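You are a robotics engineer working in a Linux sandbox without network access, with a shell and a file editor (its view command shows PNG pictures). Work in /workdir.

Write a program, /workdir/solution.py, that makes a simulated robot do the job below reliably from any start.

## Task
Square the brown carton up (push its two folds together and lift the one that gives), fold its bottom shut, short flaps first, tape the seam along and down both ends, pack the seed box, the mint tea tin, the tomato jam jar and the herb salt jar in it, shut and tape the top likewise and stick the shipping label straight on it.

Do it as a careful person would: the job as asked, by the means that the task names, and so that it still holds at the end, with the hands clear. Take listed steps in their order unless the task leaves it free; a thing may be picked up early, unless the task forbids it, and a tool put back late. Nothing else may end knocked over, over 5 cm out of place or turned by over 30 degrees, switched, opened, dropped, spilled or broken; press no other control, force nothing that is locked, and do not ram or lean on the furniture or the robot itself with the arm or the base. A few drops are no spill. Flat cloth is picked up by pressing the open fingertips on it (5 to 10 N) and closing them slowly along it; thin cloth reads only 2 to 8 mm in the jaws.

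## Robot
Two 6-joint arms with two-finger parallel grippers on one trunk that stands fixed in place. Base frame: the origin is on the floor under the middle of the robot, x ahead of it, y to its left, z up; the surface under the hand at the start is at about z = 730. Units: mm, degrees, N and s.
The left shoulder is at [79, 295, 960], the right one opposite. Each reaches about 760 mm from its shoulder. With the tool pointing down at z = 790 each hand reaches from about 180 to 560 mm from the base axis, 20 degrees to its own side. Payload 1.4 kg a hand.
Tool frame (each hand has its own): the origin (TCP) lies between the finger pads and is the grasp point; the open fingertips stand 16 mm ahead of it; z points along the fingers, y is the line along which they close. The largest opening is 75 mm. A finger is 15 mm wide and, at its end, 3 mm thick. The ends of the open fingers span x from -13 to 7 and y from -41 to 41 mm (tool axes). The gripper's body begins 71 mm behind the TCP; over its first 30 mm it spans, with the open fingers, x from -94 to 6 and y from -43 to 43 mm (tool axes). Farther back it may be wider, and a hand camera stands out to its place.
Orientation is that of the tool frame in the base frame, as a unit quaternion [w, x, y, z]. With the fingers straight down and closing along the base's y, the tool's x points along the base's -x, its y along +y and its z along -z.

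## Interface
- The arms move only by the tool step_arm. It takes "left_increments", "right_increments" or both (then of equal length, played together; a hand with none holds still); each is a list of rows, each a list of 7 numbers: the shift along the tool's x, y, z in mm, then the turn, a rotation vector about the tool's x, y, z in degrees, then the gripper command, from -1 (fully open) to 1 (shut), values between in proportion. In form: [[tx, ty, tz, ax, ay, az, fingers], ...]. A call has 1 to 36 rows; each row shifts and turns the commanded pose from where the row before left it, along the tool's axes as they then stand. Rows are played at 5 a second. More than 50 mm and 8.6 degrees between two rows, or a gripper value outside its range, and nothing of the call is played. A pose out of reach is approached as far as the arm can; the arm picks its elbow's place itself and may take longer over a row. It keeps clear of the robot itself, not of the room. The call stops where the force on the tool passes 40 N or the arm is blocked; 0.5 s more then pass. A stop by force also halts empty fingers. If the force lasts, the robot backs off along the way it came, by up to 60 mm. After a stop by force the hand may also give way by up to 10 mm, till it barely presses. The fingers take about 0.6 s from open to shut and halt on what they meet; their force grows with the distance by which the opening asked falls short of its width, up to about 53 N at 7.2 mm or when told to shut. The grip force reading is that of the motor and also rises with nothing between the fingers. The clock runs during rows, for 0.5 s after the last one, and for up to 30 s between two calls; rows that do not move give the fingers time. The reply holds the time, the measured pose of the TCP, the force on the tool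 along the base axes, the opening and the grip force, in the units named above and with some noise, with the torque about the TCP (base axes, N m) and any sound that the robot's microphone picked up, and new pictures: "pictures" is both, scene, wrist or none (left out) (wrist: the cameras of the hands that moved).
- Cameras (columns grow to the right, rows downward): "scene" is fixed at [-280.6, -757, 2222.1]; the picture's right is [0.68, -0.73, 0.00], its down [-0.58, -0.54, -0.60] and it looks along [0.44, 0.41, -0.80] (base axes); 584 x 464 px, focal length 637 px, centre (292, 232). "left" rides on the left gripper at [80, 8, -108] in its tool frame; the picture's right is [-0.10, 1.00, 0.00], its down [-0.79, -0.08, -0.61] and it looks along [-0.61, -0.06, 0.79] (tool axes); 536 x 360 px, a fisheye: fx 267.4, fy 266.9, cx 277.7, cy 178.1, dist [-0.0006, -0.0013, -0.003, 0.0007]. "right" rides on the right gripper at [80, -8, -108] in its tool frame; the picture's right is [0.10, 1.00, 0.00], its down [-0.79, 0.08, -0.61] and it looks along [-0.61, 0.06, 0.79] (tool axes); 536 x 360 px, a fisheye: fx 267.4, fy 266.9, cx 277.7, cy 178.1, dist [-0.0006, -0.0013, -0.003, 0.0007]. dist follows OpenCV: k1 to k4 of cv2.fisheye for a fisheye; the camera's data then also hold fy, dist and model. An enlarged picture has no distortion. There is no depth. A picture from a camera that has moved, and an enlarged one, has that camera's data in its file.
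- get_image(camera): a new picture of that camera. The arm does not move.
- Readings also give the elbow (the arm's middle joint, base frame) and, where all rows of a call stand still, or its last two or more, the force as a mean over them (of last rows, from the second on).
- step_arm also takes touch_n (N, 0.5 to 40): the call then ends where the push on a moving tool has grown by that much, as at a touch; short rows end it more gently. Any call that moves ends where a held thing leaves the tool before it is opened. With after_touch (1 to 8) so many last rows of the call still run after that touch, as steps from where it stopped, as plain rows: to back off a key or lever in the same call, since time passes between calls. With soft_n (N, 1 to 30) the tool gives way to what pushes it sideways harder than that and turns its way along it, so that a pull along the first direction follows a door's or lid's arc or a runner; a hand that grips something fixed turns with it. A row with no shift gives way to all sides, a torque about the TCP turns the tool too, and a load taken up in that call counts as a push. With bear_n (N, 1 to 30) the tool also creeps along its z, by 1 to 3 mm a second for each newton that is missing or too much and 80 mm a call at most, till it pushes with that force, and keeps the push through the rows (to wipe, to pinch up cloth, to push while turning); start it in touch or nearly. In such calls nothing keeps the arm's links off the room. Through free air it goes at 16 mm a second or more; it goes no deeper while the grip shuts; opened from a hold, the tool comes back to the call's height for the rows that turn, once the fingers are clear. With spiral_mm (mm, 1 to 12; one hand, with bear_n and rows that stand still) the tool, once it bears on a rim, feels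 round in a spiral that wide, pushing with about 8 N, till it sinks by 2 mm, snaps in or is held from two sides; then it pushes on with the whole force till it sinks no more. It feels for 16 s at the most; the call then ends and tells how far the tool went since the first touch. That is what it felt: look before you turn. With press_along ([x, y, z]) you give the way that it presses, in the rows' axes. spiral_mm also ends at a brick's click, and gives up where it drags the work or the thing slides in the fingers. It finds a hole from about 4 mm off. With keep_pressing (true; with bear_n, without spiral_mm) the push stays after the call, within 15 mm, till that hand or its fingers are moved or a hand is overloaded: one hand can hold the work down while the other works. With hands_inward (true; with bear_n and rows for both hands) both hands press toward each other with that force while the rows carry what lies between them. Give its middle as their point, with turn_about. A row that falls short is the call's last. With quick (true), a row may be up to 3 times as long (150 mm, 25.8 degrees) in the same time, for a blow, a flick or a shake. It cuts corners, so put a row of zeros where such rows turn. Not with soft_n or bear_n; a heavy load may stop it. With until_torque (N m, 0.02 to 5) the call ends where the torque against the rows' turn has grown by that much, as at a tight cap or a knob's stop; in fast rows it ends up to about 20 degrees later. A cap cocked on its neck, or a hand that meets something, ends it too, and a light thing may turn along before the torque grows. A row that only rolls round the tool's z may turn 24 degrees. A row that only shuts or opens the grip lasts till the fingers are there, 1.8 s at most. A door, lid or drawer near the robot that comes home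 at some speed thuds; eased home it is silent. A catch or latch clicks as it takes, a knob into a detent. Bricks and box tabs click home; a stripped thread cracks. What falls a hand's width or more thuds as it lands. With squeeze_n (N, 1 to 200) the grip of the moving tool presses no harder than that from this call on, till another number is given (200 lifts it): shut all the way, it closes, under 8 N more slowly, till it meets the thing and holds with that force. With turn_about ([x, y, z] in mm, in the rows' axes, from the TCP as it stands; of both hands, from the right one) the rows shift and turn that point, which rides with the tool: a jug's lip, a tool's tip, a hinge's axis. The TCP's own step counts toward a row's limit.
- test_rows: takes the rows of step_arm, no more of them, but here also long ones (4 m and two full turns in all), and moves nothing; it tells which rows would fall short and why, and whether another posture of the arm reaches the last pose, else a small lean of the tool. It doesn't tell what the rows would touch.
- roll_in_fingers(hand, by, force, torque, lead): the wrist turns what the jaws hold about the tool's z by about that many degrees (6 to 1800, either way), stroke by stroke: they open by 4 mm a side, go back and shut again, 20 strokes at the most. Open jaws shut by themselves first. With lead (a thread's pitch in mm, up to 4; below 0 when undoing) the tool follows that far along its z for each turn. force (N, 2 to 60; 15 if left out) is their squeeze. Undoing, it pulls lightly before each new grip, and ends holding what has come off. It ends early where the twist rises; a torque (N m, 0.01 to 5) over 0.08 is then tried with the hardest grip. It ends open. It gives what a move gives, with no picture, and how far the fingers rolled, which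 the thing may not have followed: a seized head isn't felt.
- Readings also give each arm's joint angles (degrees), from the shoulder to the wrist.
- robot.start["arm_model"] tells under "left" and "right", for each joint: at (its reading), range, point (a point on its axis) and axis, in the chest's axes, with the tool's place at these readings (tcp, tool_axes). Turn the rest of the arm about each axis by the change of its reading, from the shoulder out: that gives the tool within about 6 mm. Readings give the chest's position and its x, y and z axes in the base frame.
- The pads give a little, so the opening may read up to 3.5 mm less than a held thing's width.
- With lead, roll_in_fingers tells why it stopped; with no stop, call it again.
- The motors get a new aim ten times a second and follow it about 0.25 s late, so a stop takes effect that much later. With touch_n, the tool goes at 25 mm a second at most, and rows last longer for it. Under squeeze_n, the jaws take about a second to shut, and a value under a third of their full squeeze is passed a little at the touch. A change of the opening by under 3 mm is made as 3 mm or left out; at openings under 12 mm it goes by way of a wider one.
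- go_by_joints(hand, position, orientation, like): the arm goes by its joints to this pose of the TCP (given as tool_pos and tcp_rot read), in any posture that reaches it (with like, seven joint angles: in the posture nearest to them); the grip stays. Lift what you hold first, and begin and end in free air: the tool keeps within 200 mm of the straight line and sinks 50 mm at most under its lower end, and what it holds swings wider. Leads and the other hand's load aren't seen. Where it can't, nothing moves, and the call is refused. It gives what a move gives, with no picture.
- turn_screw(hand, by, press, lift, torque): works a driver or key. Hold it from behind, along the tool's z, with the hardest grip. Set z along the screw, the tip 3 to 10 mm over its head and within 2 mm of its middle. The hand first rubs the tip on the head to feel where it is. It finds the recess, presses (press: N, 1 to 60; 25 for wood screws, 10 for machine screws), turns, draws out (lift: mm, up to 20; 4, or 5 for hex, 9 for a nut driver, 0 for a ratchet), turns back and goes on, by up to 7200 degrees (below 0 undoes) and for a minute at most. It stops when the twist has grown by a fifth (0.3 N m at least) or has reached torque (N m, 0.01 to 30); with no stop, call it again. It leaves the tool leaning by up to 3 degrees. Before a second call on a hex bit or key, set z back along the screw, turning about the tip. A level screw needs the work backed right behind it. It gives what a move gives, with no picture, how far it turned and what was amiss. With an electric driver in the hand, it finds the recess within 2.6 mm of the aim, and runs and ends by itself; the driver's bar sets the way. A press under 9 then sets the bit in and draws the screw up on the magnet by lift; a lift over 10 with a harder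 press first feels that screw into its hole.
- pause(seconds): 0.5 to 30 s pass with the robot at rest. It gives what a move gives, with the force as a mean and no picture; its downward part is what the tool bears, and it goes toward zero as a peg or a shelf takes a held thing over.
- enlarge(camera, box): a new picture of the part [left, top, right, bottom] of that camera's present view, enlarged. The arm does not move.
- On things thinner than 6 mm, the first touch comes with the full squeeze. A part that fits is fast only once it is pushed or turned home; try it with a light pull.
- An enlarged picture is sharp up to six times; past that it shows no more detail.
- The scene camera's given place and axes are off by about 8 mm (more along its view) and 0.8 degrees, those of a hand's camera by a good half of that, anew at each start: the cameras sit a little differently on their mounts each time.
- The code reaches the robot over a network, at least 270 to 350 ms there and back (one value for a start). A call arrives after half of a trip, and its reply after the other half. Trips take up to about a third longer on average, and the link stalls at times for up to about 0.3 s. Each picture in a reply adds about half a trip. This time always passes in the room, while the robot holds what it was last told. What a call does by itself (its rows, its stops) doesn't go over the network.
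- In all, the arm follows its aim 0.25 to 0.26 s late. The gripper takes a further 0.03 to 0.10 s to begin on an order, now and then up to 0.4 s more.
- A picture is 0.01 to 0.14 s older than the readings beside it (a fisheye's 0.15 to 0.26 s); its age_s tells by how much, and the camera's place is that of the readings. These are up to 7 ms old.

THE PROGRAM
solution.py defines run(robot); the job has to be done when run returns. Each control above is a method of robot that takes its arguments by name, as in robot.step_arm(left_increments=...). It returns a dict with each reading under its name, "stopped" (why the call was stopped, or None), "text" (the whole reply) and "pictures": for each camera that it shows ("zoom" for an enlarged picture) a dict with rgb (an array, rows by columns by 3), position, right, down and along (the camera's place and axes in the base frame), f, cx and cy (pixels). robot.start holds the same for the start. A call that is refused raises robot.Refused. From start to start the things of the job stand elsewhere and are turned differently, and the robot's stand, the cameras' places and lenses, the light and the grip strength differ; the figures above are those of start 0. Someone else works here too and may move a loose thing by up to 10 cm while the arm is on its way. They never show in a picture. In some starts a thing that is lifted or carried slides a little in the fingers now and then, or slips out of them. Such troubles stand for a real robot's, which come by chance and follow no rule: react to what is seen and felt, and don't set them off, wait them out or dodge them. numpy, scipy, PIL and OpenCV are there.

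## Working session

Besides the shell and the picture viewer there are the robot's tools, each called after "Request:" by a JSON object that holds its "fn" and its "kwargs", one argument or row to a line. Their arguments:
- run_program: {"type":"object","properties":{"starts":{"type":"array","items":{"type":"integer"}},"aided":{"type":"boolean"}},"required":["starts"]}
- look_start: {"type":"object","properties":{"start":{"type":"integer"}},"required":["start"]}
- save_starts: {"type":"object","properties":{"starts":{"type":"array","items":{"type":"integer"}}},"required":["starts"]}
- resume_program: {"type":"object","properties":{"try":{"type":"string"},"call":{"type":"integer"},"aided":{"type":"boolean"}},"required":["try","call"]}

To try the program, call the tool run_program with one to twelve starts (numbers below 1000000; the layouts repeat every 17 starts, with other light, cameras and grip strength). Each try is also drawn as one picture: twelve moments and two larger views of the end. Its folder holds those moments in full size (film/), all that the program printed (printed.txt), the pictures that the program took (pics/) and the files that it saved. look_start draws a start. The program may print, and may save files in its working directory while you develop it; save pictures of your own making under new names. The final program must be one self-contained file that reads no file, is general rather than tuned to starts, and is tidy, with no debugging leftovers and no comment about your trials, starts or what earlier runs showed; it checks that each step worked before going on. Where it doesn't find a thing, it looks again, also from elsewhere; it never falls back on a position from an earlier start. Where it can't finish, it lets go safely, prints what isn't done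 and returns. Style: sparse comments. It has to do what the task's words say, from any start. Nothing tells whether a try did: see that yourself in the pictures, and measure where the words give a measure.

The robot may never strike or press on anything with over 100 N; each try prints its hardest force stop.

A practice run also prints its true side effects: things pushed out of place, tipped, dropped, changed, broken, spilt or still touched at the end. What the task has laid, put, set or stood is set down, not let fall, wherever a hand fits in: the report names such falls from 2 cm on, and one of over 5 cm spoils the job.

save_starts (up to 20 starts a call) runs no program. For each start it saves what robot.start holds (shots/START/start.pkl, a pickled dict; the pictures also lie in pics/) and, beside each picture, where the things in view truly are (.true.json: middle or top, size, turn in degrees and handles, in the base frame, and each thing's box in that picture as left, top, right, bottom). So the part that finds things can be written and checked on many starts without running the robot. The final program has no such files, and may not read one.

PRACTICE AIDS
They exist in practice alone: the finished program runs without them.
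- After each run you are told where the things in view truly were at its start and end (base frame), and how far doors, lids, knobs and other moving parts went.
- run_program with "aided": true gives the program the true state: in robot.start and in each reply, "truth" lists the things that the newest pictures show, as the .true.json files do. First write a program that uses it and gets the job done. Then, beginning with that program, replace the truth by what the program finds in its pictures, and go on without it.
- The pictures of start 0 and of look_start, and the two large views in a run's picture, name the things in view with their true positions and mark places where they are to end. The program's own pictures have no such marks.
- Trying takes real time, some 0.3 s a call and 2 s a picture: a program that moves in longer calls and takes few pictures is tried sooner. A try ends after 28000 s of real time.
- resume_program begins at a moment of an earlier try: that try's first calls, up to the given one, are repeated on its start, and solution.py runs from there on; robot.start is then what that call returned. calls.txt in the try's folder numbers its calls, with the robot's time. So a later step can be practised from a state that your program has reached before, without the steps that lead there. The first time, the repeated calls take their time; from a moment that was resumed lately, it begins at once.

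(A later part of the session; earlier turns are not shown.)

```bash
cd /workdir; for r in 017 018 019 037 038 045; do echo "=== $r"; awk '/^def run/{p=1} p' runs/${r}_start4/solution.py; done
```

```text
=== 017
def run(robot):
    g=Log(robot); b=g.b=Bot(g)
    if robot.start['clock']>0:
        e=min((l for l in pickle.load(open(f'/workdir/runs/{FROM}/log.pkl','rb'))[1] if 'clock' in l[2]),key=lambda l:abs(l[2]['clock']-robot.start['clock']))
        b.cmd={h:e[1][h] for h in SIDE}; b.grip=e[1].get('grip',b.grip); print('resumed',e[2]['clock'],robot.start['clock'])
    try: main(b)
    finally: pickle.dump((robot.start,g.L),open('log.pkl','wb'))
CAL={'right':([-0.18,1.44,-1.44,1.17,0.18,1.07],[8.88,6.78,-7.73],[0.15,-0.74,2.37],[7,4.3,-6.1]),'left':([0.7,0.72,-0.06,-1.73,1.27,0.66],[4.19,0.9,-3.98],[-0.52,-0.35,-1.87],[4.3,2.5,0.4])}
KP=vec(250,400,250,20,15,9)
def handerr(h): return pose(CAL[h][1],from_rotvec(CAL[h][2]))@pose(-vec(*CAL[h][3]))
def real(h,T): return chain(h,solve_arm(h,T)[0]+CAL[h][0])[0]@handerr(h)
def want(h,T,F=None,at=None):
    q=solve_arm(h,T@inv(handerr(h)))[0]-CAL[h][0]
    if F is not None:
        F=vec(*F); M=np.zeros(3) if at is None else np.cross(T[:3,:3]@at,F)/1000
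        q=q+np.degrees(jacobian(h,q).T@np.r_[F,M]/KP)
    return chain(h,q)[0]
def tipat(p,R,tip): return pose(vec(*p)-R@tip,R)
def st(b,tag='',**tips):
    print(tag,b.last['clock'],*[f"{h[0]} {apply(real(h,b.at(h)),t)} F{vec(*b.last.get(h+'_mean force',b.last[h+'_force']))} w{b.last[h+'_width']}" for h,t in tips.items()])
def cframe(b):
    c=b.T['c']; return pose((*c['centre'][:2],730),rot(Z,c['yaw']+90))
def main(b):
    C=pose((410,-137,730))
    RL=lambda t: C[:3,:3]@rot(X,-t)@rot(Y,-10)@DOWN
    RR=lambda t: C[:3,:3]@rot(X,t)@rot(Y,-10)@DOWN
    tl,tr=vec(4,-3,16),vec(4,3,16)
    L=lambda y,z,t,F=None: want('left',tipat(apply(C,(0,y,z)),RL(t),tl),F,tl)
    R=lambda y,z,t,F=None: want('right',tipat(apply(C,(0,y,z)),RR(t),tr),F,tr)
    S=lambda tag='': print(tag,*[f"{h[0]} {apply(real(h,b.at(h)),t)[1:]-C[1:3,3]} {vec(*b.last.get(h+'_mean force',b.last[h+'_force']))[1:]}" for h,t in (('left',tl),('right',tr))],end='')
    def TR(): 
        r=b.robot.get_image(camera='scene'); T={t['name']:t for t in r['truth']}; b.w=[T[k]['now'] for k in ('brown carton left wall','brown carton right wall') if k in T][0]; c=T['brown carton']; print(' w',b.w,c['centre'],c['yaw'],c['tilt'])
    b.grip['left']=b.grip['right']=1
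    b.move(left=L(123,100,15),right=R(-281,100,8))
    b.move(left=L(123,8,15),right=R(-281,8,8),hold=2)
    b.move(left=L(123,2,15),right=R(-281,0,8),hold=3,mm=5)
    b.move(right=R(-281,0,8,(0,0,-12)),hold=3,mm=5)
    b.move(left=L(100,2,15),hold=3,mm=5);S();TR()
    b.move(left=L(106,2,15,(0,-10,0)),right=R(-281,0,8,(0,7,-12)),hold=3,mm=5);S();TR()
    b.move(left=[L(106,20,18,(0,-10,0.5)),L(104,45,33,(0,-10,0))],hold=3,mm=5,deg=3);S();TR()
    for F in range(20,46,3):
        b.move(left=L(104,45,33,(0,-F,-0.11*F)),right=R(-281,0,8,(0,0.7*F,-12)),mm=5,hold=3);S(F);TR()
        if b.w>6: break
    else: return
    yh=-121
    for a,c,F,u,t in ((12,0,14,33,8),(10,10,12,30,12),(5,22,10,22,20),(0,32,8,15,25),(0,45,6,15,25),(0,60,4,18,25),(0,75,3,25,25),(0,90,3,32,25)):
        A,B=np.radians(a),np.radians(c)
        b.move(left=L(yh+230*np.cos(A),230*np.sin(A)-1,u,(0,-F,0)),right=R(yh-160*np.cos(B)-3*np.sin(B),160*np.sin(B)-3-8*np.sin(B),t,(0,F,0)),mm=8,deg=3,hold=3);S((a,c));TR()
    b.move(right=shifted(b.cmd['right'],vec(0,-30,0)),mm=4,hold=3);S();TR()
    b.move(right=shifted(b.cmd['right'],vec(0,-30,0)),mm=4,hold=3);S();TR()
=== 018
def run(robot):
    g=Log(robot); b=g.b=Bot(g)
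    if robot.start['clock']>0:
        e=min((l for l in pickle.load(open(f'/workdir/runs/{FROM}/log.pkl','rb'))[1] if 'clock' in l[2]),key=lambda l:abs(l[2]['clock']-robot.start['clock']))
        b.cmd={h:e[1][h] for h in SIDE}; b.grip=e[1].get('grip',b.grip); print('resumed',e[2]['clock'],robot.start['clock'])
    try: main(b)
    finally: pickle.dump((robot.start,g.L),open('log.pkl','wb'))
CAL={'right':([-0.18,1.44,-1.44,1.17,0.18,1.07],[8.88,6.78,-7.73],[0.15,-0.74,2.37],[7,4.3,-6.1]),'left':([0.7,0.72,-0.06,-1.73,1.27,0.66],[4.19,0.9,-3.98],[-0.52,-0.35,-1.87],[4.3,2.5,0.4])}
KP=vec(250,400,250,20,15,9)
def handerr(h): return pose(CAL[h][1],from_rotvec(CAL[h][2]))@pose(-vec(*CAL[h][3]))
def real(h,T): return chain(h,solve_arm(h,T)[0]+CAL[h][0])[0]@handerr(h)
def want(h,T,F=None,at=None):
    q=solve_arm(h,T@inv(handerr(h)))[0]-CAL[h][0]
    if F is not None:
        F=vec(*F); M=np.zeros(3) if at is None else np.cross(T[:3,:3]@at,F)/1000
        q=q+np.degrees(jacobian(h,q).T@np.r_[F,M]/KP)
    return chain(h,q)[0]
def tipat(p,R,tip): return pose(vec(*p)-R@tip,R)
def st(b,tag='',**tips):
    print(tag,b.last['clock'],*[f"{h[0]} {apply(real(h,b.at(h)),t)} F{vec(*b.last.get(h+'_mean force',b.last[h+'_force']))} w{b.last[h+'_width']}" for h,t in tips.items()])
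def cframe(b):
    c=b.T['c']; return pose((*c['centre'][:2],730),rot(Z,c['yaw']+90))
FROM='017_start4'
def main(b):
    C=pose((410,-137,730))
    RL=lambda t: C[:3,:3]@rot(X,-t)@rot(Y,-10)@DOWN
    RR=lambda t: C[:3,:3]@rot(X,t)@rot(Y,-10)@DOWN
    tl,tr=vec(4,-3,16),vec(4,3,16)
    L=lambda y,z,t,F=None: want('left',tipat(apply(C,(0,y,z)),RL(t),tl),F,tl)
    R=lambda y,z,t,F=None: want('right',tipat(apply(C,(0,y,z)),RR(t),tr),F,tr)
    S=lambda tag='': print(tag,*[f"{h[0]} {apply(real(h,b.at(h)),t)[1:]-C[1:3,3]} {vec(*b.last.get(h+'_mean force',b.last[h+'_force']))[1:]}" for h,t in (('left',tl),('right',tr))],end='')
    def TR(): 
        r=b.robot.get_image(camera='scene'); T={t['name']:t for t in r['truth']}; b.w=[T[k]['now'] for k in ('brown carton left wall','brown carton right wall') if k in T][0]; c=T.get('brown carton'); print(' w',b.w,c and (c['centre'],c['yaw'],c['tilt']))
    yh=-118
    def go(a,c,F,u,t):
        A,B=np.radians(a),np.radians(c)
        pl,pr=vec(yh+230*np.cos(A),230*np.sin(A)),vec(yh-160*np.cos(B),160*np.sin(B)); d=unit(pr-pl)
        b.move(left=L(pl[0]-3,pl[1]-3-a/5,u,(0,*d*F)),right=R(pr[0]-5,pr[1]-9,t,(0,*-d*F)),mm=8,deg=3,hold=3);S((a,c));TR()
    for v in ((0,75,6,25,15),(12,72,6,32,15),(25,70,6,38,15),(30,80,6,42,12),(33,90,6,45,10),(25,85,4,42,10),(15,85,3,42,10),(8,82,2,40,10),(0,82,1,36,10),(0,75,0,36,10),(0,60,0,36,10),(0,45,0,36,10)): go(*v)
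=== 019
def run(robot):
    g=Log(robot); b=g.b=Bot(g)
    if robot.start['clock']>0:
        e=min((l for l in pickle.load(open(f'/workdir/runs/{FROM}/log.pkl','rb'))[1] if 'clock' in l[2]),key=lambda l:abs(l[2]['clock']-robot.start['clock']))
        b.cmd={h:e[1][h] for h in SIDE}; b.grip=e[1].get('grip',b.grip); print('resumed',e[2]['clock'],robot.start['clock'])
    try: main(b)
    finally: pickle.dump((robot.start,g.L),open('log.pkl','wb'))
CAL={'right':([-0.18,1.44,-1.44,1.17,0.18,1.07],[8.88,6.78,-7.73],[0.15,-0.74,2.37],[7,4.3,-6.1]),'left':([0.7,0.72,-0.06,-1.73,1.27,0.66],[4.19,0.9,-3.98],[-0.52,-0.35,-1.87],[4.3,2.5,0.4])}
KP=vec(250,400,250,20,15,9)
def handerr(h): return pose(CAL[h][1],from_rotvec(CAL[h][2]))@pose(-vec(*CAL[h][3]))
def real(h,T): return chain(h,solve_arm(h,T)[0]+CAL[h][0])[0]@handerr(h)
def want(h,T,F=None,at=None):
    q=solve_arm(h,T@inv(handerr(h)))[0]-CAL[h][0]
    if F is not None:
        F=vec(*F); M=np.zeros(3) if at is None else np.cross(T[:3,:3]@at,F)/1000
        q=q+np.degrees(jacobian(h,q).T@np.r_[F,M]/KP)
    return chain(h,q)[0]
def tipat(p,R,tip): return pose(vec(*p)-R@tip,R)
def st(b,tag='',**tips):
    print(tag,b.last['clock'],*[f"{h[0]} {apply(real(h,b.at(h)),t)} F{vec(*b.last.get(h+'_mean force',b.last[h+'_force']))} w{b.last[h+'_width']}" for h,t in tips.items()])
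def cframe(b):
    c=b.T['c']; return pose((*c['centre'][:2],730),rot(Z,c['yaw']+90))
def look(b,tag='',cam='scene'):
    r=b.robot.get_image(camera=cam); T={t['name'].replace('brown carton','c').replace(' flap','').replace(' ','_'):t for t in r['truth']}; b.T={**getattr(b,'T',{}),**T}
    s=''
    for n in ('c_left_wall','c_right_wall'):
        if n in T:
            t=T[n]; b.w=t['now']; s+=f" {n[2]}w={t['now']:.0f} {vec(*t['centre']).astype(int)} ax{np.round(t['axis'],2).tolist()}"; break
    for n,t in sorted(T.items()):
        if 'now' in t and 'wall' not in n and abs(t['now'])>1.5: s+=f" {n[2]}{n.split('_')[2][0]}={t['now']:.0f}"
    print(tag,s); return r
def sh(b,tag,**tips): print(tag,*[f"{h[0]}{apply(real(h,b.at(h)),t).round().astype(int)}F{vec(*b.last.get(h+'_mean force',b.last[h+'_force'])).round().astype(int)}" for h,t in tips.items()],end='')
FROM='018_start4'
def main(b):
    C=pose((410,-137,730))
    RL=lambda t: C[:3,:3]@rot(X,-t)@rot(Y,-10)@DOWN
    RR=lambda t: C[:3,:3]@rot(X,t)@rot(Y,-10)@DOWN
    tl,tr=vec(4,-3,16),vec(4,3,16)
    L=lambda y,z,t,F=None: want('left',tipat(apply(C,(0,y,z)),RL(t),tl),F,tl)
    R=lambda y,z,t,F=None: want('right',tipat(apply(C,(0,y,z)),RR(t),tr),F,tr)
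    yh=-118
    def go(a,c,F,u,t,show=1):
        A,B=np.radians(a),np.radians(c)
        pl,pr=vec(yh+230*np.cos(A),230*np.sin(A)),vec(yh-160*np.cos(B),160*np.sin(B)); d=unit(pr-pl)
        b.move(left=L(pl[0]-3,pl[1]-3-a/5,u,(0,*d*F)),right=R(pr[0]-5,pr[1]-9,t,(0,*-d*F)),mm=8,deg=3,hold=3*show)
        if show: sh(b,(a,c),left=tl,right=tr);look(b)
    go(35,98,5,50,10);go(36,105,5,52,10)
    for v in ((33,90,4,48,10),(25,85,4,42,10),(15,85,3,42,10),(6,85,2,40,10)): go(*v,0)
    go(0,82,0,36,10);go(0,65,0,36,10)
    b.move(left=L(150,120,36),right=R(-230,200,10));look(b)
=== 037
def run(robot):
    g=Log(robot); b=g.b=Bot(g)
    if robot.start['clock']>0:
        e=min((l for l in pickle.load(open(f'/workdir/runs/{FROM}/log.pkl','rb'))[1] if 'clock' in l[2]),key=lambda l:abs(l[2]['clock']-robot.start['clock']))
        b.cmd={h:e[1][h] for h in SIDE}; b.grip=e[1].get('grip',b.grip); print('resumed',e[2]['clock'],robot.start['clock'])
    try: main(b)
    finally: pickle.dump((robot.start,g.L),open('log.pkl','wb'))
CAL={'right':([-0.18,1.44,-1.44,1.17,0.18,1.07],[8.88,6.78,-7.73],[0.15,-0.74,2.37],[7,4.3,-6.1]),'left':([0.7,0.72,-0.06,-1.73,1.27,0.66],[4.19,0.9,-3.98],[-0.52,-0.35,-1.87],[4.3,2.5,0.4])}
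KP=vec(250,400,250,20,15,9)
def handerr(h): return pose(CAL[h][1],from_rotvec(CAL[h][2]))@pose(-vec(*CAL[h][3]))
def real(h,T): return chain(h,solve_arm(h,T)[0]+CAL[h][0])[0]@handerr(h)
def want(h,T,F=None,at=None):
    q=solve_arm(h,T@inv(handerr(h)))[0]-CAL[h][0]
    if F is not None:
        F=vec(*F); M=np.zeros(3) if at is None else np.cross(T[:3,:3]@at,F)/1000
        q=q+np.degrees(jacobian(h,q).T@np.r_[F,M]/KP)
    return chain(h,q)[0]
def tipat(p,R,tip): return pose(vec(*p)-R@tip,R)
def st(b,tag='',**tips):
    print(tag,b.last['clock'],*[f"{h[0]} {apply(real(h,b.at(h)),t)} F{vec(*b.last.get(h+'_mean force',b.last[h+'_force']))} w{b.last[h+'_width']}" for h,t in tips.items()])
def cframe(b):
    c=b.T['c']; return pose((*c['centre'][:2],730),rot(Z,c['yaw']+90))
def look(b,tag='',cam='scene'):
    r=b.robot.get_image(camera=cam); T={t['name'].replace('brown carton','c').replace(' flap','').replace(' ','_'):t for t in r['truth']}; b.T={**getattr(b,'T',{}),**T}
    s=''
    for n in ('c_left_wall','c_right_wall'):
        if n in T:
            t=T[n]; b.w=t['now']; s+=f" {n[2]}w={t['now']:.0f} {vec(*t['centre']).astype(int)} ax{np.round(t['axis'],2).tolist()}"; break
    for n,t in sorted(T.items()):
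        if 'now' in t and 'wall' not in n and abs(t['now'])>1.5: s+=f" {n[2]}{n.split('_')[2][0]}={t['now']:.0f}"
    print(tag,s); return r
def sh(b,tag,**tips): print(tag,*[f"{h[0]}{apply(real(h,b.at(h)),t).round().astype(int)}F{vec(*b.last.get(h+'_mean force',b.last[h+'_force'])).round().astype(int)}" for h,t in tips.items()],end='')
def tr(b,tag='',cam='scene',box=None):
    r=b.robot.get_image(camera=cam) if box is None else b.robot.enlarge(camera=cam,box=box)
    for t in r['truth']:
        if 'gun' in t['name'] or t['name']=='brown carton': print(' ',t['name'][:3],vec(*t['centre']).astype(int),int(t['yaw']),t['tilt'],end='')
        elif 'tape' in t['name']: print(t,end='')
    print()
    return r
def extra(b):
    for l in b.last['text'].split('\n'):
        if not l.startswith(('left','right','chest','clock')): print(' TXT',l[:150],end='')

def box(b,tag='',cam='scene',zoom=None):
    r=b.robot.get_image(camera=cam) if zoom is None else b.robot.enlarge(camera=cam,box=zoom)
    T={t['name'].replace('brown carton','c').replace(' flap','').replace(' ','_'):t for t in r['truth']}; b.T={**getattr(b,'T',{}),**T}
    s=''
    for n,sg in (('c_back_wall',0),('c_right_wall',0),('c_left_wall',0)):
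        if n in T: t=T[n]; s+=f" {n[2]}w={t['now']:.0f} {vec(*t['centre']).astype(int)} ax{np.round(t['axis'],2).tolist()}"; break
    if 'c' in T: s+=f" c{vec(*T['c']['centre']).astype(int)}y{T['c']['yaw']:.0f}"
    for n,t in sorted(T.items()):
        if 'now' in t and 'wall' not in n and abs(t['now'])>1.5: s+=f" {n[2]}{n.split('_')[2][0]}={t['now']:.0f}"
    print(tag,s); return r
def frame(b,z):
    c=b.T['c']; R=rot(Z,c['yaw']+90)
    m=(vec(*c['centre'])+b.T['c_back_wall']['centre'])/2
    return pose((m[0],m[1],z),R)
FROM='019_start4'
def main(b):
    psi=np.radians(60); z=vec(np.cos(psi),-np.sin(psi),0); R0=aim(z,np.cross(Z,z)); y0=-165.5
    def T(th,xp,t=None,back=0,up=0):
        t=np.clip(th,28,80) if t is None else t
        H=vec(xp,y0+25,730+up)+rot(Y,th)@(-181,0,165.25)
        return want('left',pose(H+rot(Y,t)@(vec(-66,0,0)-z*back),rot(Y,t)@R0))
    A=lambda back,up=0: want('left',pose(vec(291,y0+25,895+up)-rot(Y,28)@z*back,rot(Y,28)@R0))
    b.grip['left']=-1
    b.move(right=want('right',pose((330,-420,960),DOWN)),left=shifted(b.cmd['left'],vec(-40,60,80)))
    b.by_joints('left',A(70,80))
    b.move(left=[A(70),A(0)],mm=15,hold=3)
    b.play({'left':[blend(A(0),T(0,538.5),k/4) for k in (0,1,2,3,4,4,4)]},grips={'left':[-.6,-.2,.2,.6,1]});
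    b.move(left=[T(10,538),T(20,535),T(30,525,up=8),T(40,490,45,up=15),T(50,440,60,up=18),T(60,390,72,up=22),T(70,347,80,up=25)],mm=20,hold=1)
    b.move(left=[T(72,347,80,up=6)],mm=8,hold=2);sh(b,72,left=vec(0,0,0));box(b)
    b.jaws('left',24,hold=4)
    b.move(left=[T(80,347,up=3),T(90,347,up=3)],mm=10,hold=1)
    b.jaws('left',45,hold=3)
    b.move(left=T(90,347,back=60,up=20),mm=15,hold=0);box(b)
    C=frame(b,907.5); print(C[:3,3])
    def P(h,a,r=62,up=0):
        s=SIDE[h]; A=np.radians(a); t=np.interp(a,[0,60,90,135],[46,44,40,34])
        n=vec(0,s*np.cos(A),np.sin(A))
        R=rot(n,4)@rot(X,-s*t)@aim(-Z,s*Y)
        tip=min((vec(-8,0,16),vec(7,0,16)),key=lambda v:(R@v)@n)
        p=vec(0,s*115,up)+r*vec(0,-s*np.sin(A),np.cos(A))+3.5*n
        return want(h,tipat(apply(C,p),C[:3,:3]@R,tip))
    def go(*A,hold=2,**k): b.move(mm=10,deg=5,hold=hold,**{h:[P(h,a,**k) for a in A] for h in SIDE})
    b.grip['left']=b.grip['right']=1-2*40/75
    tip=vec(0,0,16)
    b.move(left=shifted(b.cmd['left'],vec(-20,60,20)))
    b.by_joints('left',P('left',-25,up=40));b.by_joints('right',P('right',-25,up=40))
    go(-20)
    for a in ((0,15,30),(45,60),(75,90)): go(*a);sh(b,a[-1],left=tip,right=tip);box(b)
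    go(70,45,20,0,hold=0);box(b,'rel')
=== 038
def run(robot):
    g=Log(robot); b=g.b=Bot(g)
    if robot.start['clock']>0:
        e=min((l for l in pickle.load(open(f'/workdir/runs/{FROM}/log.pkl','rb'))[1] if 'clock' in l[2]),key=lambda l:abs(l[2]['clock']-robot.start['clock']))
        b.cmd={h:e[1][h] for h in SIDE}; b.grip=e[1].get('grip',b.grip); print('resumed',e[2]['clock'],robot.start['clock'])
    try: main(b)
    finally: pickle.dump((robot.start,g.L),open('log.pkl','wb'))
CAL={'right':([-0.18,1.44,-1.44,1.17,0.18,1.07],[8.88,6.78,-7.73],[0.15,-0.74,2.37],[7,4.3,-6.1]),'left':([0.7,0.72,-0.06,-1.73,1.27,0.66],[4.19,0.9,-3.98],[-0.52,-0.35,-1.87],[4.3,2.5,0.4])}
KP=vec(250,400,250,20,15,9)
def handerr(h): return pose(CAL[h][1],from_rotvec(CAL[h][2]))@pose(-vec(*CAL[h][3]))
def real(h,T): return chain(h,solve_arm(h,T)[0]+CAL[h][0])[0]@handerr(h)
def want(h,T,F=None,at=None):
    q=solve_arm(h,T@inv(handerr(h)))[0]-CAL[h][0]
    if F is not None:
        F=vec(*F); M=np.zeros(3) if at is None else np.cross(T[:3,:3]@at,F)/1000
        q=q+np.degrees(jacobian(h,q).T@np.r_[F,M]/KP)
    return chain(h,q)[0]
def tipat(p,R,tip): return pose(vec(*p)-R@tip,R)
def st(b,tag='',**tips):
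    print(tag,b.last['clock'],*[f"{h[0]} {apply(real(h,b.at(h)),t)} F{vec(*b.last.get(h+'_mean force',b.last[h+'_force']))} w{b.last[h+'_width']}" for h,t in tips.items()])
def cframe(b):
    c=b.T['c']; return pose((*c['centre'][:2],730),rot(Z,c['yaw']+90))
def look(b,tag='',cam='scene'):
    r=b.robot.get_image(camera=cam); T={t['name'].replace('brown carton','c').replace(' flap','').replace(' ','_'):t for t in r['truth']}; b.T={**getattr(b,'T',{}),**T}
    s=''
    for n in ('c_left_wall','c_right_wall'):
        if n in T:
            t=T[n]; b.w=t['now']; s+=f" {n[2]}w={t['now']:.0f} {vec(*t['centre']).astype(int)} ax{np.round(t['axis'],2).tolist()}"; break
    for n,t in sorted(T.items()):
        if 'now' in t and 'wall' not in n and abs(t['now'])>1.5: s+=f" {n[2]}{n.split('_')[2][0]}={t['now']:.0f}"
    print(tag,s); return r
def sh(b,tag,**tips): print(tag,*[f"{h[0]}{apply(real(h,b.at(h)),t).round().astype(int)}F{vec(*b.last.get(h+'_mean force',b.last[h+'_force'])).round().astype(int)}" for h,t in tips.items()],end='')
def tr(b,tag='',cam='scene',box=None):
    r=b.robot.get_image(camera=cam) if box is None else b.robot.enlarge(camera=cam,box=box)
    for t in r['truth']:
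        if 'gun' in t['name'] or t['name']=='brown carton': print(' ',t['name'][:3],vec(*t['centre']).astype(int),int(t['yaw']),t['tilt'],end='')
        elif 'tape' in t['name']: print(t,end='')
    print()
    return r
def extra(b):
    for l in b.last['text'].split('\n'):
        if not l.startswith(('left','right','chest','clock')): print(' TXT',l[:150],end='')

def box(b,tag='',cam='scene',zoom=None):
    r=b.robot.get_image(camera=cam) if zoom is None else b.robot.enlarge(camera=cam,box=zoom)
    T={t['name'].replace('brown carton','c').replace(' flap','').replace(' ','_'):t for t in r['truth']}; b.T={**getattr(b,'T',{}),**T}
    s=''
    for n,sg in (('c_back_wall',0),('c_right_wall',0),('c_left_wall',0)):
        if n in T: t=T[n]; s+=f" {n[2]}w={t['now']:.0f} {vec(*t['centre']).astype(int)} ax{np.round(t['axis'],2).tolist()}"; break
    if 'c' in T: s+=f" c{vec(*T['c']['centre']).astype(int)}y{T['c']['yaw']:.0f}"
    for n,t in sorted(T.items()):
        if 'now' in t and 'wall' not in n and abs(t['now'])>1.5: s+=f" {n[2]}{n.split('_')[2][0]}={t['now']:.0f}"
    print(tag,s); return r
def frame(b,z):
    c=b.T['c']; R=rot(Z,c['yaw']+90)
    m=(vec(*c['centre'])+b.T['c_back_wall']['centre'])/2
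    return pose((m[0],m[1],z),R)
FROM='037_start4'
def main(b):
    box(b)
    C=frame(b,907.5); print(C[:3,3])
    def P(h,a,r=62,up=0):
        s=SIDE[h]; A=np.radians(a); t=np.interp(a,[0,60,90,135],[44,44,40,34])
        n=vec(0,s*np.cos(A),np.sin(A))
        R=rot(n,4 if s>0 else np.interp(a,[0,60],[12,4]))@rot(X,-s*t)@aim(-Z,s*Y)
        tip=min((vec(-8,0,16),vec(7,0,16)),key=lambda v:(R@v)@n)
        p=vec(0,s*115,up)+r*vec(0,-s*np.sin(A),np.cos(A))+3.5*n
        return want(h,tipat(apply(C,p),C[:3,:3]@R,tip))
    def go(*A,hold=2,**k): b.move(mm=10,deg=5,hold=hold,**{h:[P(h,a,**k) for a in A] for h in SIDE})
    b.grip['left']=b.grip['right']=1-2*40/75
    tip=vec(-8,0,16)
    b.move(left=shifted(b.cmd['left'],vec(-20,60,20)))
    b.by_joints('left',P('left',-25,up=30));b.by_joints('right',P('right',-20,up=10))
    go(-15);sh(b,'',left=tip,right=tip)
    for a in ((0,15),(30,),(45,60),(75,90)): go(*a);sh(b,a[-1],left=tip,right=tip);box(b)
    go(70,45,20,0,hold=0);box(b,'rel')
=== 045
def run(robot):
    g=Log(robot); b=g.b=Bot(g)
    if robot.start['clock']>0:
        e=min((l for l in pickle.load(open(f'/workdir/runs/{FROM}/log.pkl','rb'))[1] if 'clock' in l[2]),key=lambda l:abs(l[2]['clock']-robot.start['clock']))
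        b.cmd={h:e[1][h] for h in SIDE}; b.grip=e[1].get('grip',b.grip); print('resumed',e[2]['clock'],robot.start['clock'])
    try: main(b)
    finally: pickle.dump((robot.start,g.L),open('log.pkl','wb'))
CAL={'right':([-0.18,1.44,-1.44,1.17,0.18,1.07],[8.88,6.78,-7.73],[0.15,-0.74,2.37],[7,4.3,-6.1]),'left':([0.7,0.72,-0.06,-1.73,1.27,0.66],[4.19,0.9,-3.98],[-0.52,-0.35,-1.87],[4.3,2.5,0.4])}
KP=vec(250,400,250,20,15,9)
def handerr(h): return pose(CAL[h][1],from_rotvec(CAL[h][2]))@pose(-vec(*CAL[h][3]))
def real(h,T): return chain(h,solve_arm(h,T)[0]+CAL[h][0])[0]@handerr(h)
def want(h,T,F=None,at=None):
    q=solve_arm(h,T@inv(handerr(h)))[0]-CAL[h][0]
    if F is not None:
        F=vec(*F); M=np.zeros(3) if at is None else np.cross(T[:3,:3]@at,F)/1000
        q=q+np.degrees(jacobian(h,q).T@np.r_[F,M]/KP)
    return chain(h,q)[0]
def tipat(p,R,tip): return pose(vec(*p)-R@tip,R)
def st(b,tag='',**tips):
    print(tag,b.last['clock'],*[f"{h[0]} {apply(real(h,b.at(h)),t)} F{vec(*b.last.get(h+'_mean force',b.last[h+'_force']))} w{b.last[h+'_width']}" for h,t in tips.items()])
def cframe(b):
    c=b.T['c']; return pose((*c['centre'][:2],730),rot(Z,c['yaw']+90))
def look(b,tag='',cam='scene'):
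    r=b.robot.get_image(camera=cam); T={t['name'].replace('brown carton','c').replace(' flap','').replace(' ','_'):t for t in r['truth']}; b.T={**getattr(b,'T',{}),**T}
    s=''
    for n in ('c_left_wall','c_right_wall'):
        if n in T:
            t=T[n]; b.w=t['now']; s+=f" {n[2]}w={t['now']:.0f} {vec(*t['centre']).astype(int)} ax{np.round(t['axis'],2).tolist()}"; break
    for n,t in sorted(T.items()):
        if 'now' in t and 'wall' not in n and abs(t['now'])>1.5: s+=f" {n[2]}{n.split('_')[2][0]}={t['now']:.0f}"
    print(tag,s); return r
def sh(b,tag,**tips): print(tag,*[f"{h[0]}{apply(real(h,b.at(h)),t).round().astype(int)}F{vec(*b.last.get(h+'_mean force',b.last[h+'_force'])).round().astype(int)}" for h,t in tips.items()],end='')
def tr(b,tag='',cam='scene',box=None):
    r=b.robot.get_image(camera=cam) if box is None else b.robot.enlarge(camera=cam,box=box)
    for t in r['truth']:
        if 'gun' in t['name'] or t['name']=='brown carton': print(' ',t['name'][:3],vec(*t['centre']).astype(int),int(t['yaw']),t['tilt'],end='')
        elif 'tape' in t['name']: print(t,end='')
    print()
    return r
def extra(b):
    for l in b.last['text'].split('\n'):
        if not l.startswith(('left','right','chest','clock')): print(' TXT',l[:150],end='')

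def box(b,tag='',cam='scene',zoom=None):
    r=b.robot.get_image(camera=cam) if zoom is None else b.robot.enlarge(camera=cam,box=zoom)
    T={t['name'].replace('brown carton','c').replace(' flap','').replace(' ','_'):t for t in r['truth']}; b.T={**getattr(b,'T',{}),**T}
    s=''
    for n,sg in (('c_back_wall',0),('c_right_wall',0),('c_left_wall',0)):
        if n in T: t=T[n]; s+=f" {n[2]}w={t['now']:.0f} {vec(*t['centre']).astype(int)} ax{np.round(t['axis'],2).tolist()}"; break
    if 'c' in T: s+=f" c{vec(*T['c']['centre']).astype(int)}y{T['c']['yaw']:.0f}"
    for n,t in sorted(T.items()):
        if 'now' in t and 'wall' not in n and abs(t['now'])>1.5: s+=f" {n[2]}{n.split('_')[2][0]}={t['now']:.0f}"
    print(tag,s); return r
def frame(b,z):
    c=b.T['c']; R=rot(Z,c['yaw']+90)
    m=(vec(*c['centre'])+b.T['c_back_wall']['centre'])/2
    return pose((m[0],m[1],z),R)
def tool(az,t,roll=0):
    z=rot(Z,az)@vec(np.sin(np.radians(t)),0,-np.cos(np.radians(t)))
    return aim(z,rot(Z,az)@vec(-np.cos(np.radians(t)),0,-np.sin(np.radians(t))))@rot(Z,roll)
def short_pose(C,h,a,r=62,up=0):
    s=SIDE[h]; A=np.radians(a); t=np.interp(a,[0,60,90,135,160],[44,44,42,36,30]); r=np.interp(a,[90,135],[r,r-12])
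    n=vec(0,s*np.cos(A),np.sin(A))
    R=rot(n,4 if s>0 else np.interp(a,[0,60],[12,4]))@rot(X,-s*t)@aim(-Z,s*Y)
    tip=min((vec(-8,0,16),vec(7,0,16)),key=lambda v:(R@v)@n)
    p=vec(0,s*115,up-3.5)+r*vec(0,-s*np.sin(A),np.cos(A))+3.5*n
    return want(h,tipat(apply(C,p),C[:3,:3]@R,tip))
FROM='038_start4'
def main(b):
    box(b)
    C=frame(b,911); C7=C.copy(); C[:3,:3]=rot(Z,5); tip=vec(4,0,16)
    def go(*A,hold=2,**k): b.move(mm=12,deg=5,hold=hold,**{h:[short_pose(C,h,a,**k) for a in A] for h in SIDE})
    def s(tag): sh(b,tag,left=tip,right=tip);box(b,zoom=[150,60,420,330])
    go(30,60,90,115,hold=0);go(80,50,hold=0)
    C=C7
    b.grip['left']=-0.6; b.grip['right']=1
    def K(a,back=0,F=None,r=47):
        R=C[:3,:3]@rot(Y,-a)@tool(-90,75)
        p=apply(C,vec(80,80,0)+rot(Y,-a)@vec(1.75,0,r))
        return want('left',shifted(tipat(p,R,vec(7,0,16)),-R[:,2]*back),F)
    def Q(a,r=58,up=0,F=None,y=48):
        p=vec(-80,y,up)+rot(Y,a)@vec(-3.5,0,r); c=vec(7,-22,16)
        return want('left',tipat(apply(C,p),C[:3,:3]@tool(-90,58),c),F,c)
    def I(z,t=39,F=None):
        return want('right',tipat(apply(C,(-24,0,z)),C[:3,:3]@tool(88,t,180),vec(-52,0,-22)),F,vec(-52,0,-22))
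    def J(z,F=None): return want('right',tipat(apply(C,(28,-15,z)),C[:3,:3]@tool(88,29,180),vec(-8,0,16)),F,vec(-8,0,16))
    b.move(left=shifted(b.cmd['left'],vec(0,60,60)),right=tipat(apply(C,(0,-110,115)),tool(72,42),tip))
    b.move(left=K(-4,70))
    b.by_joints('right',I(110))
    b.move(left=K(-4),right=I(50),mm=15,hold=1)
    b.jaws('left',0,hold=4)
    b.move(right=I(-8),left=K(0),mm=10,hold=2)
    b.move(left=[K(a) for a in (10,20,30,45)],mm=8,deg=5,hold=1);s(45)
    b.move(right=[I(40),I(85)],mm=15,hold=0)
    b.move(left=[K(a) for a in (55,65,78)],right=[I(85),J(70),J(50)],mm=15,deg=5,hold=1)
    b.move(right=J(13),mm=8,hold=2);s('over')
    b.jaws('left',14,hold=3)
    b.move(left=K(78,60),mm=15)
    b.grip['left']=1-2*44/75
    b.move(right=[J(3.5),J(3.5,(-3,0,-24))],left=[K(78,80),shifted(K(40,80),vec(-60,0,50))],hold=0)
    b.move(left=[Q(-10,up=60,y=120),Q(-10,up=50)],hold=0)
    b.move(left=Q(-10),mm=12,hold=2);s('pin')
    b.move(left=[Q(0)]+[Q(a,F=(6,0,-3)) for a in (10,20)],mm=8,hold=2);s('f20')
    b.move(left=[Q(a,F=(4,0,-5)) for a in (30,45)]+[Q(a,F=(2,0,-6)) for a in (60,75)]+[Q(90,F=(0,0,-12)),Q(90,F=(0,0,-25))],mm=8,hold=2);s('f90')
    b.move(right=J(60),hold=1);s('free')
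```

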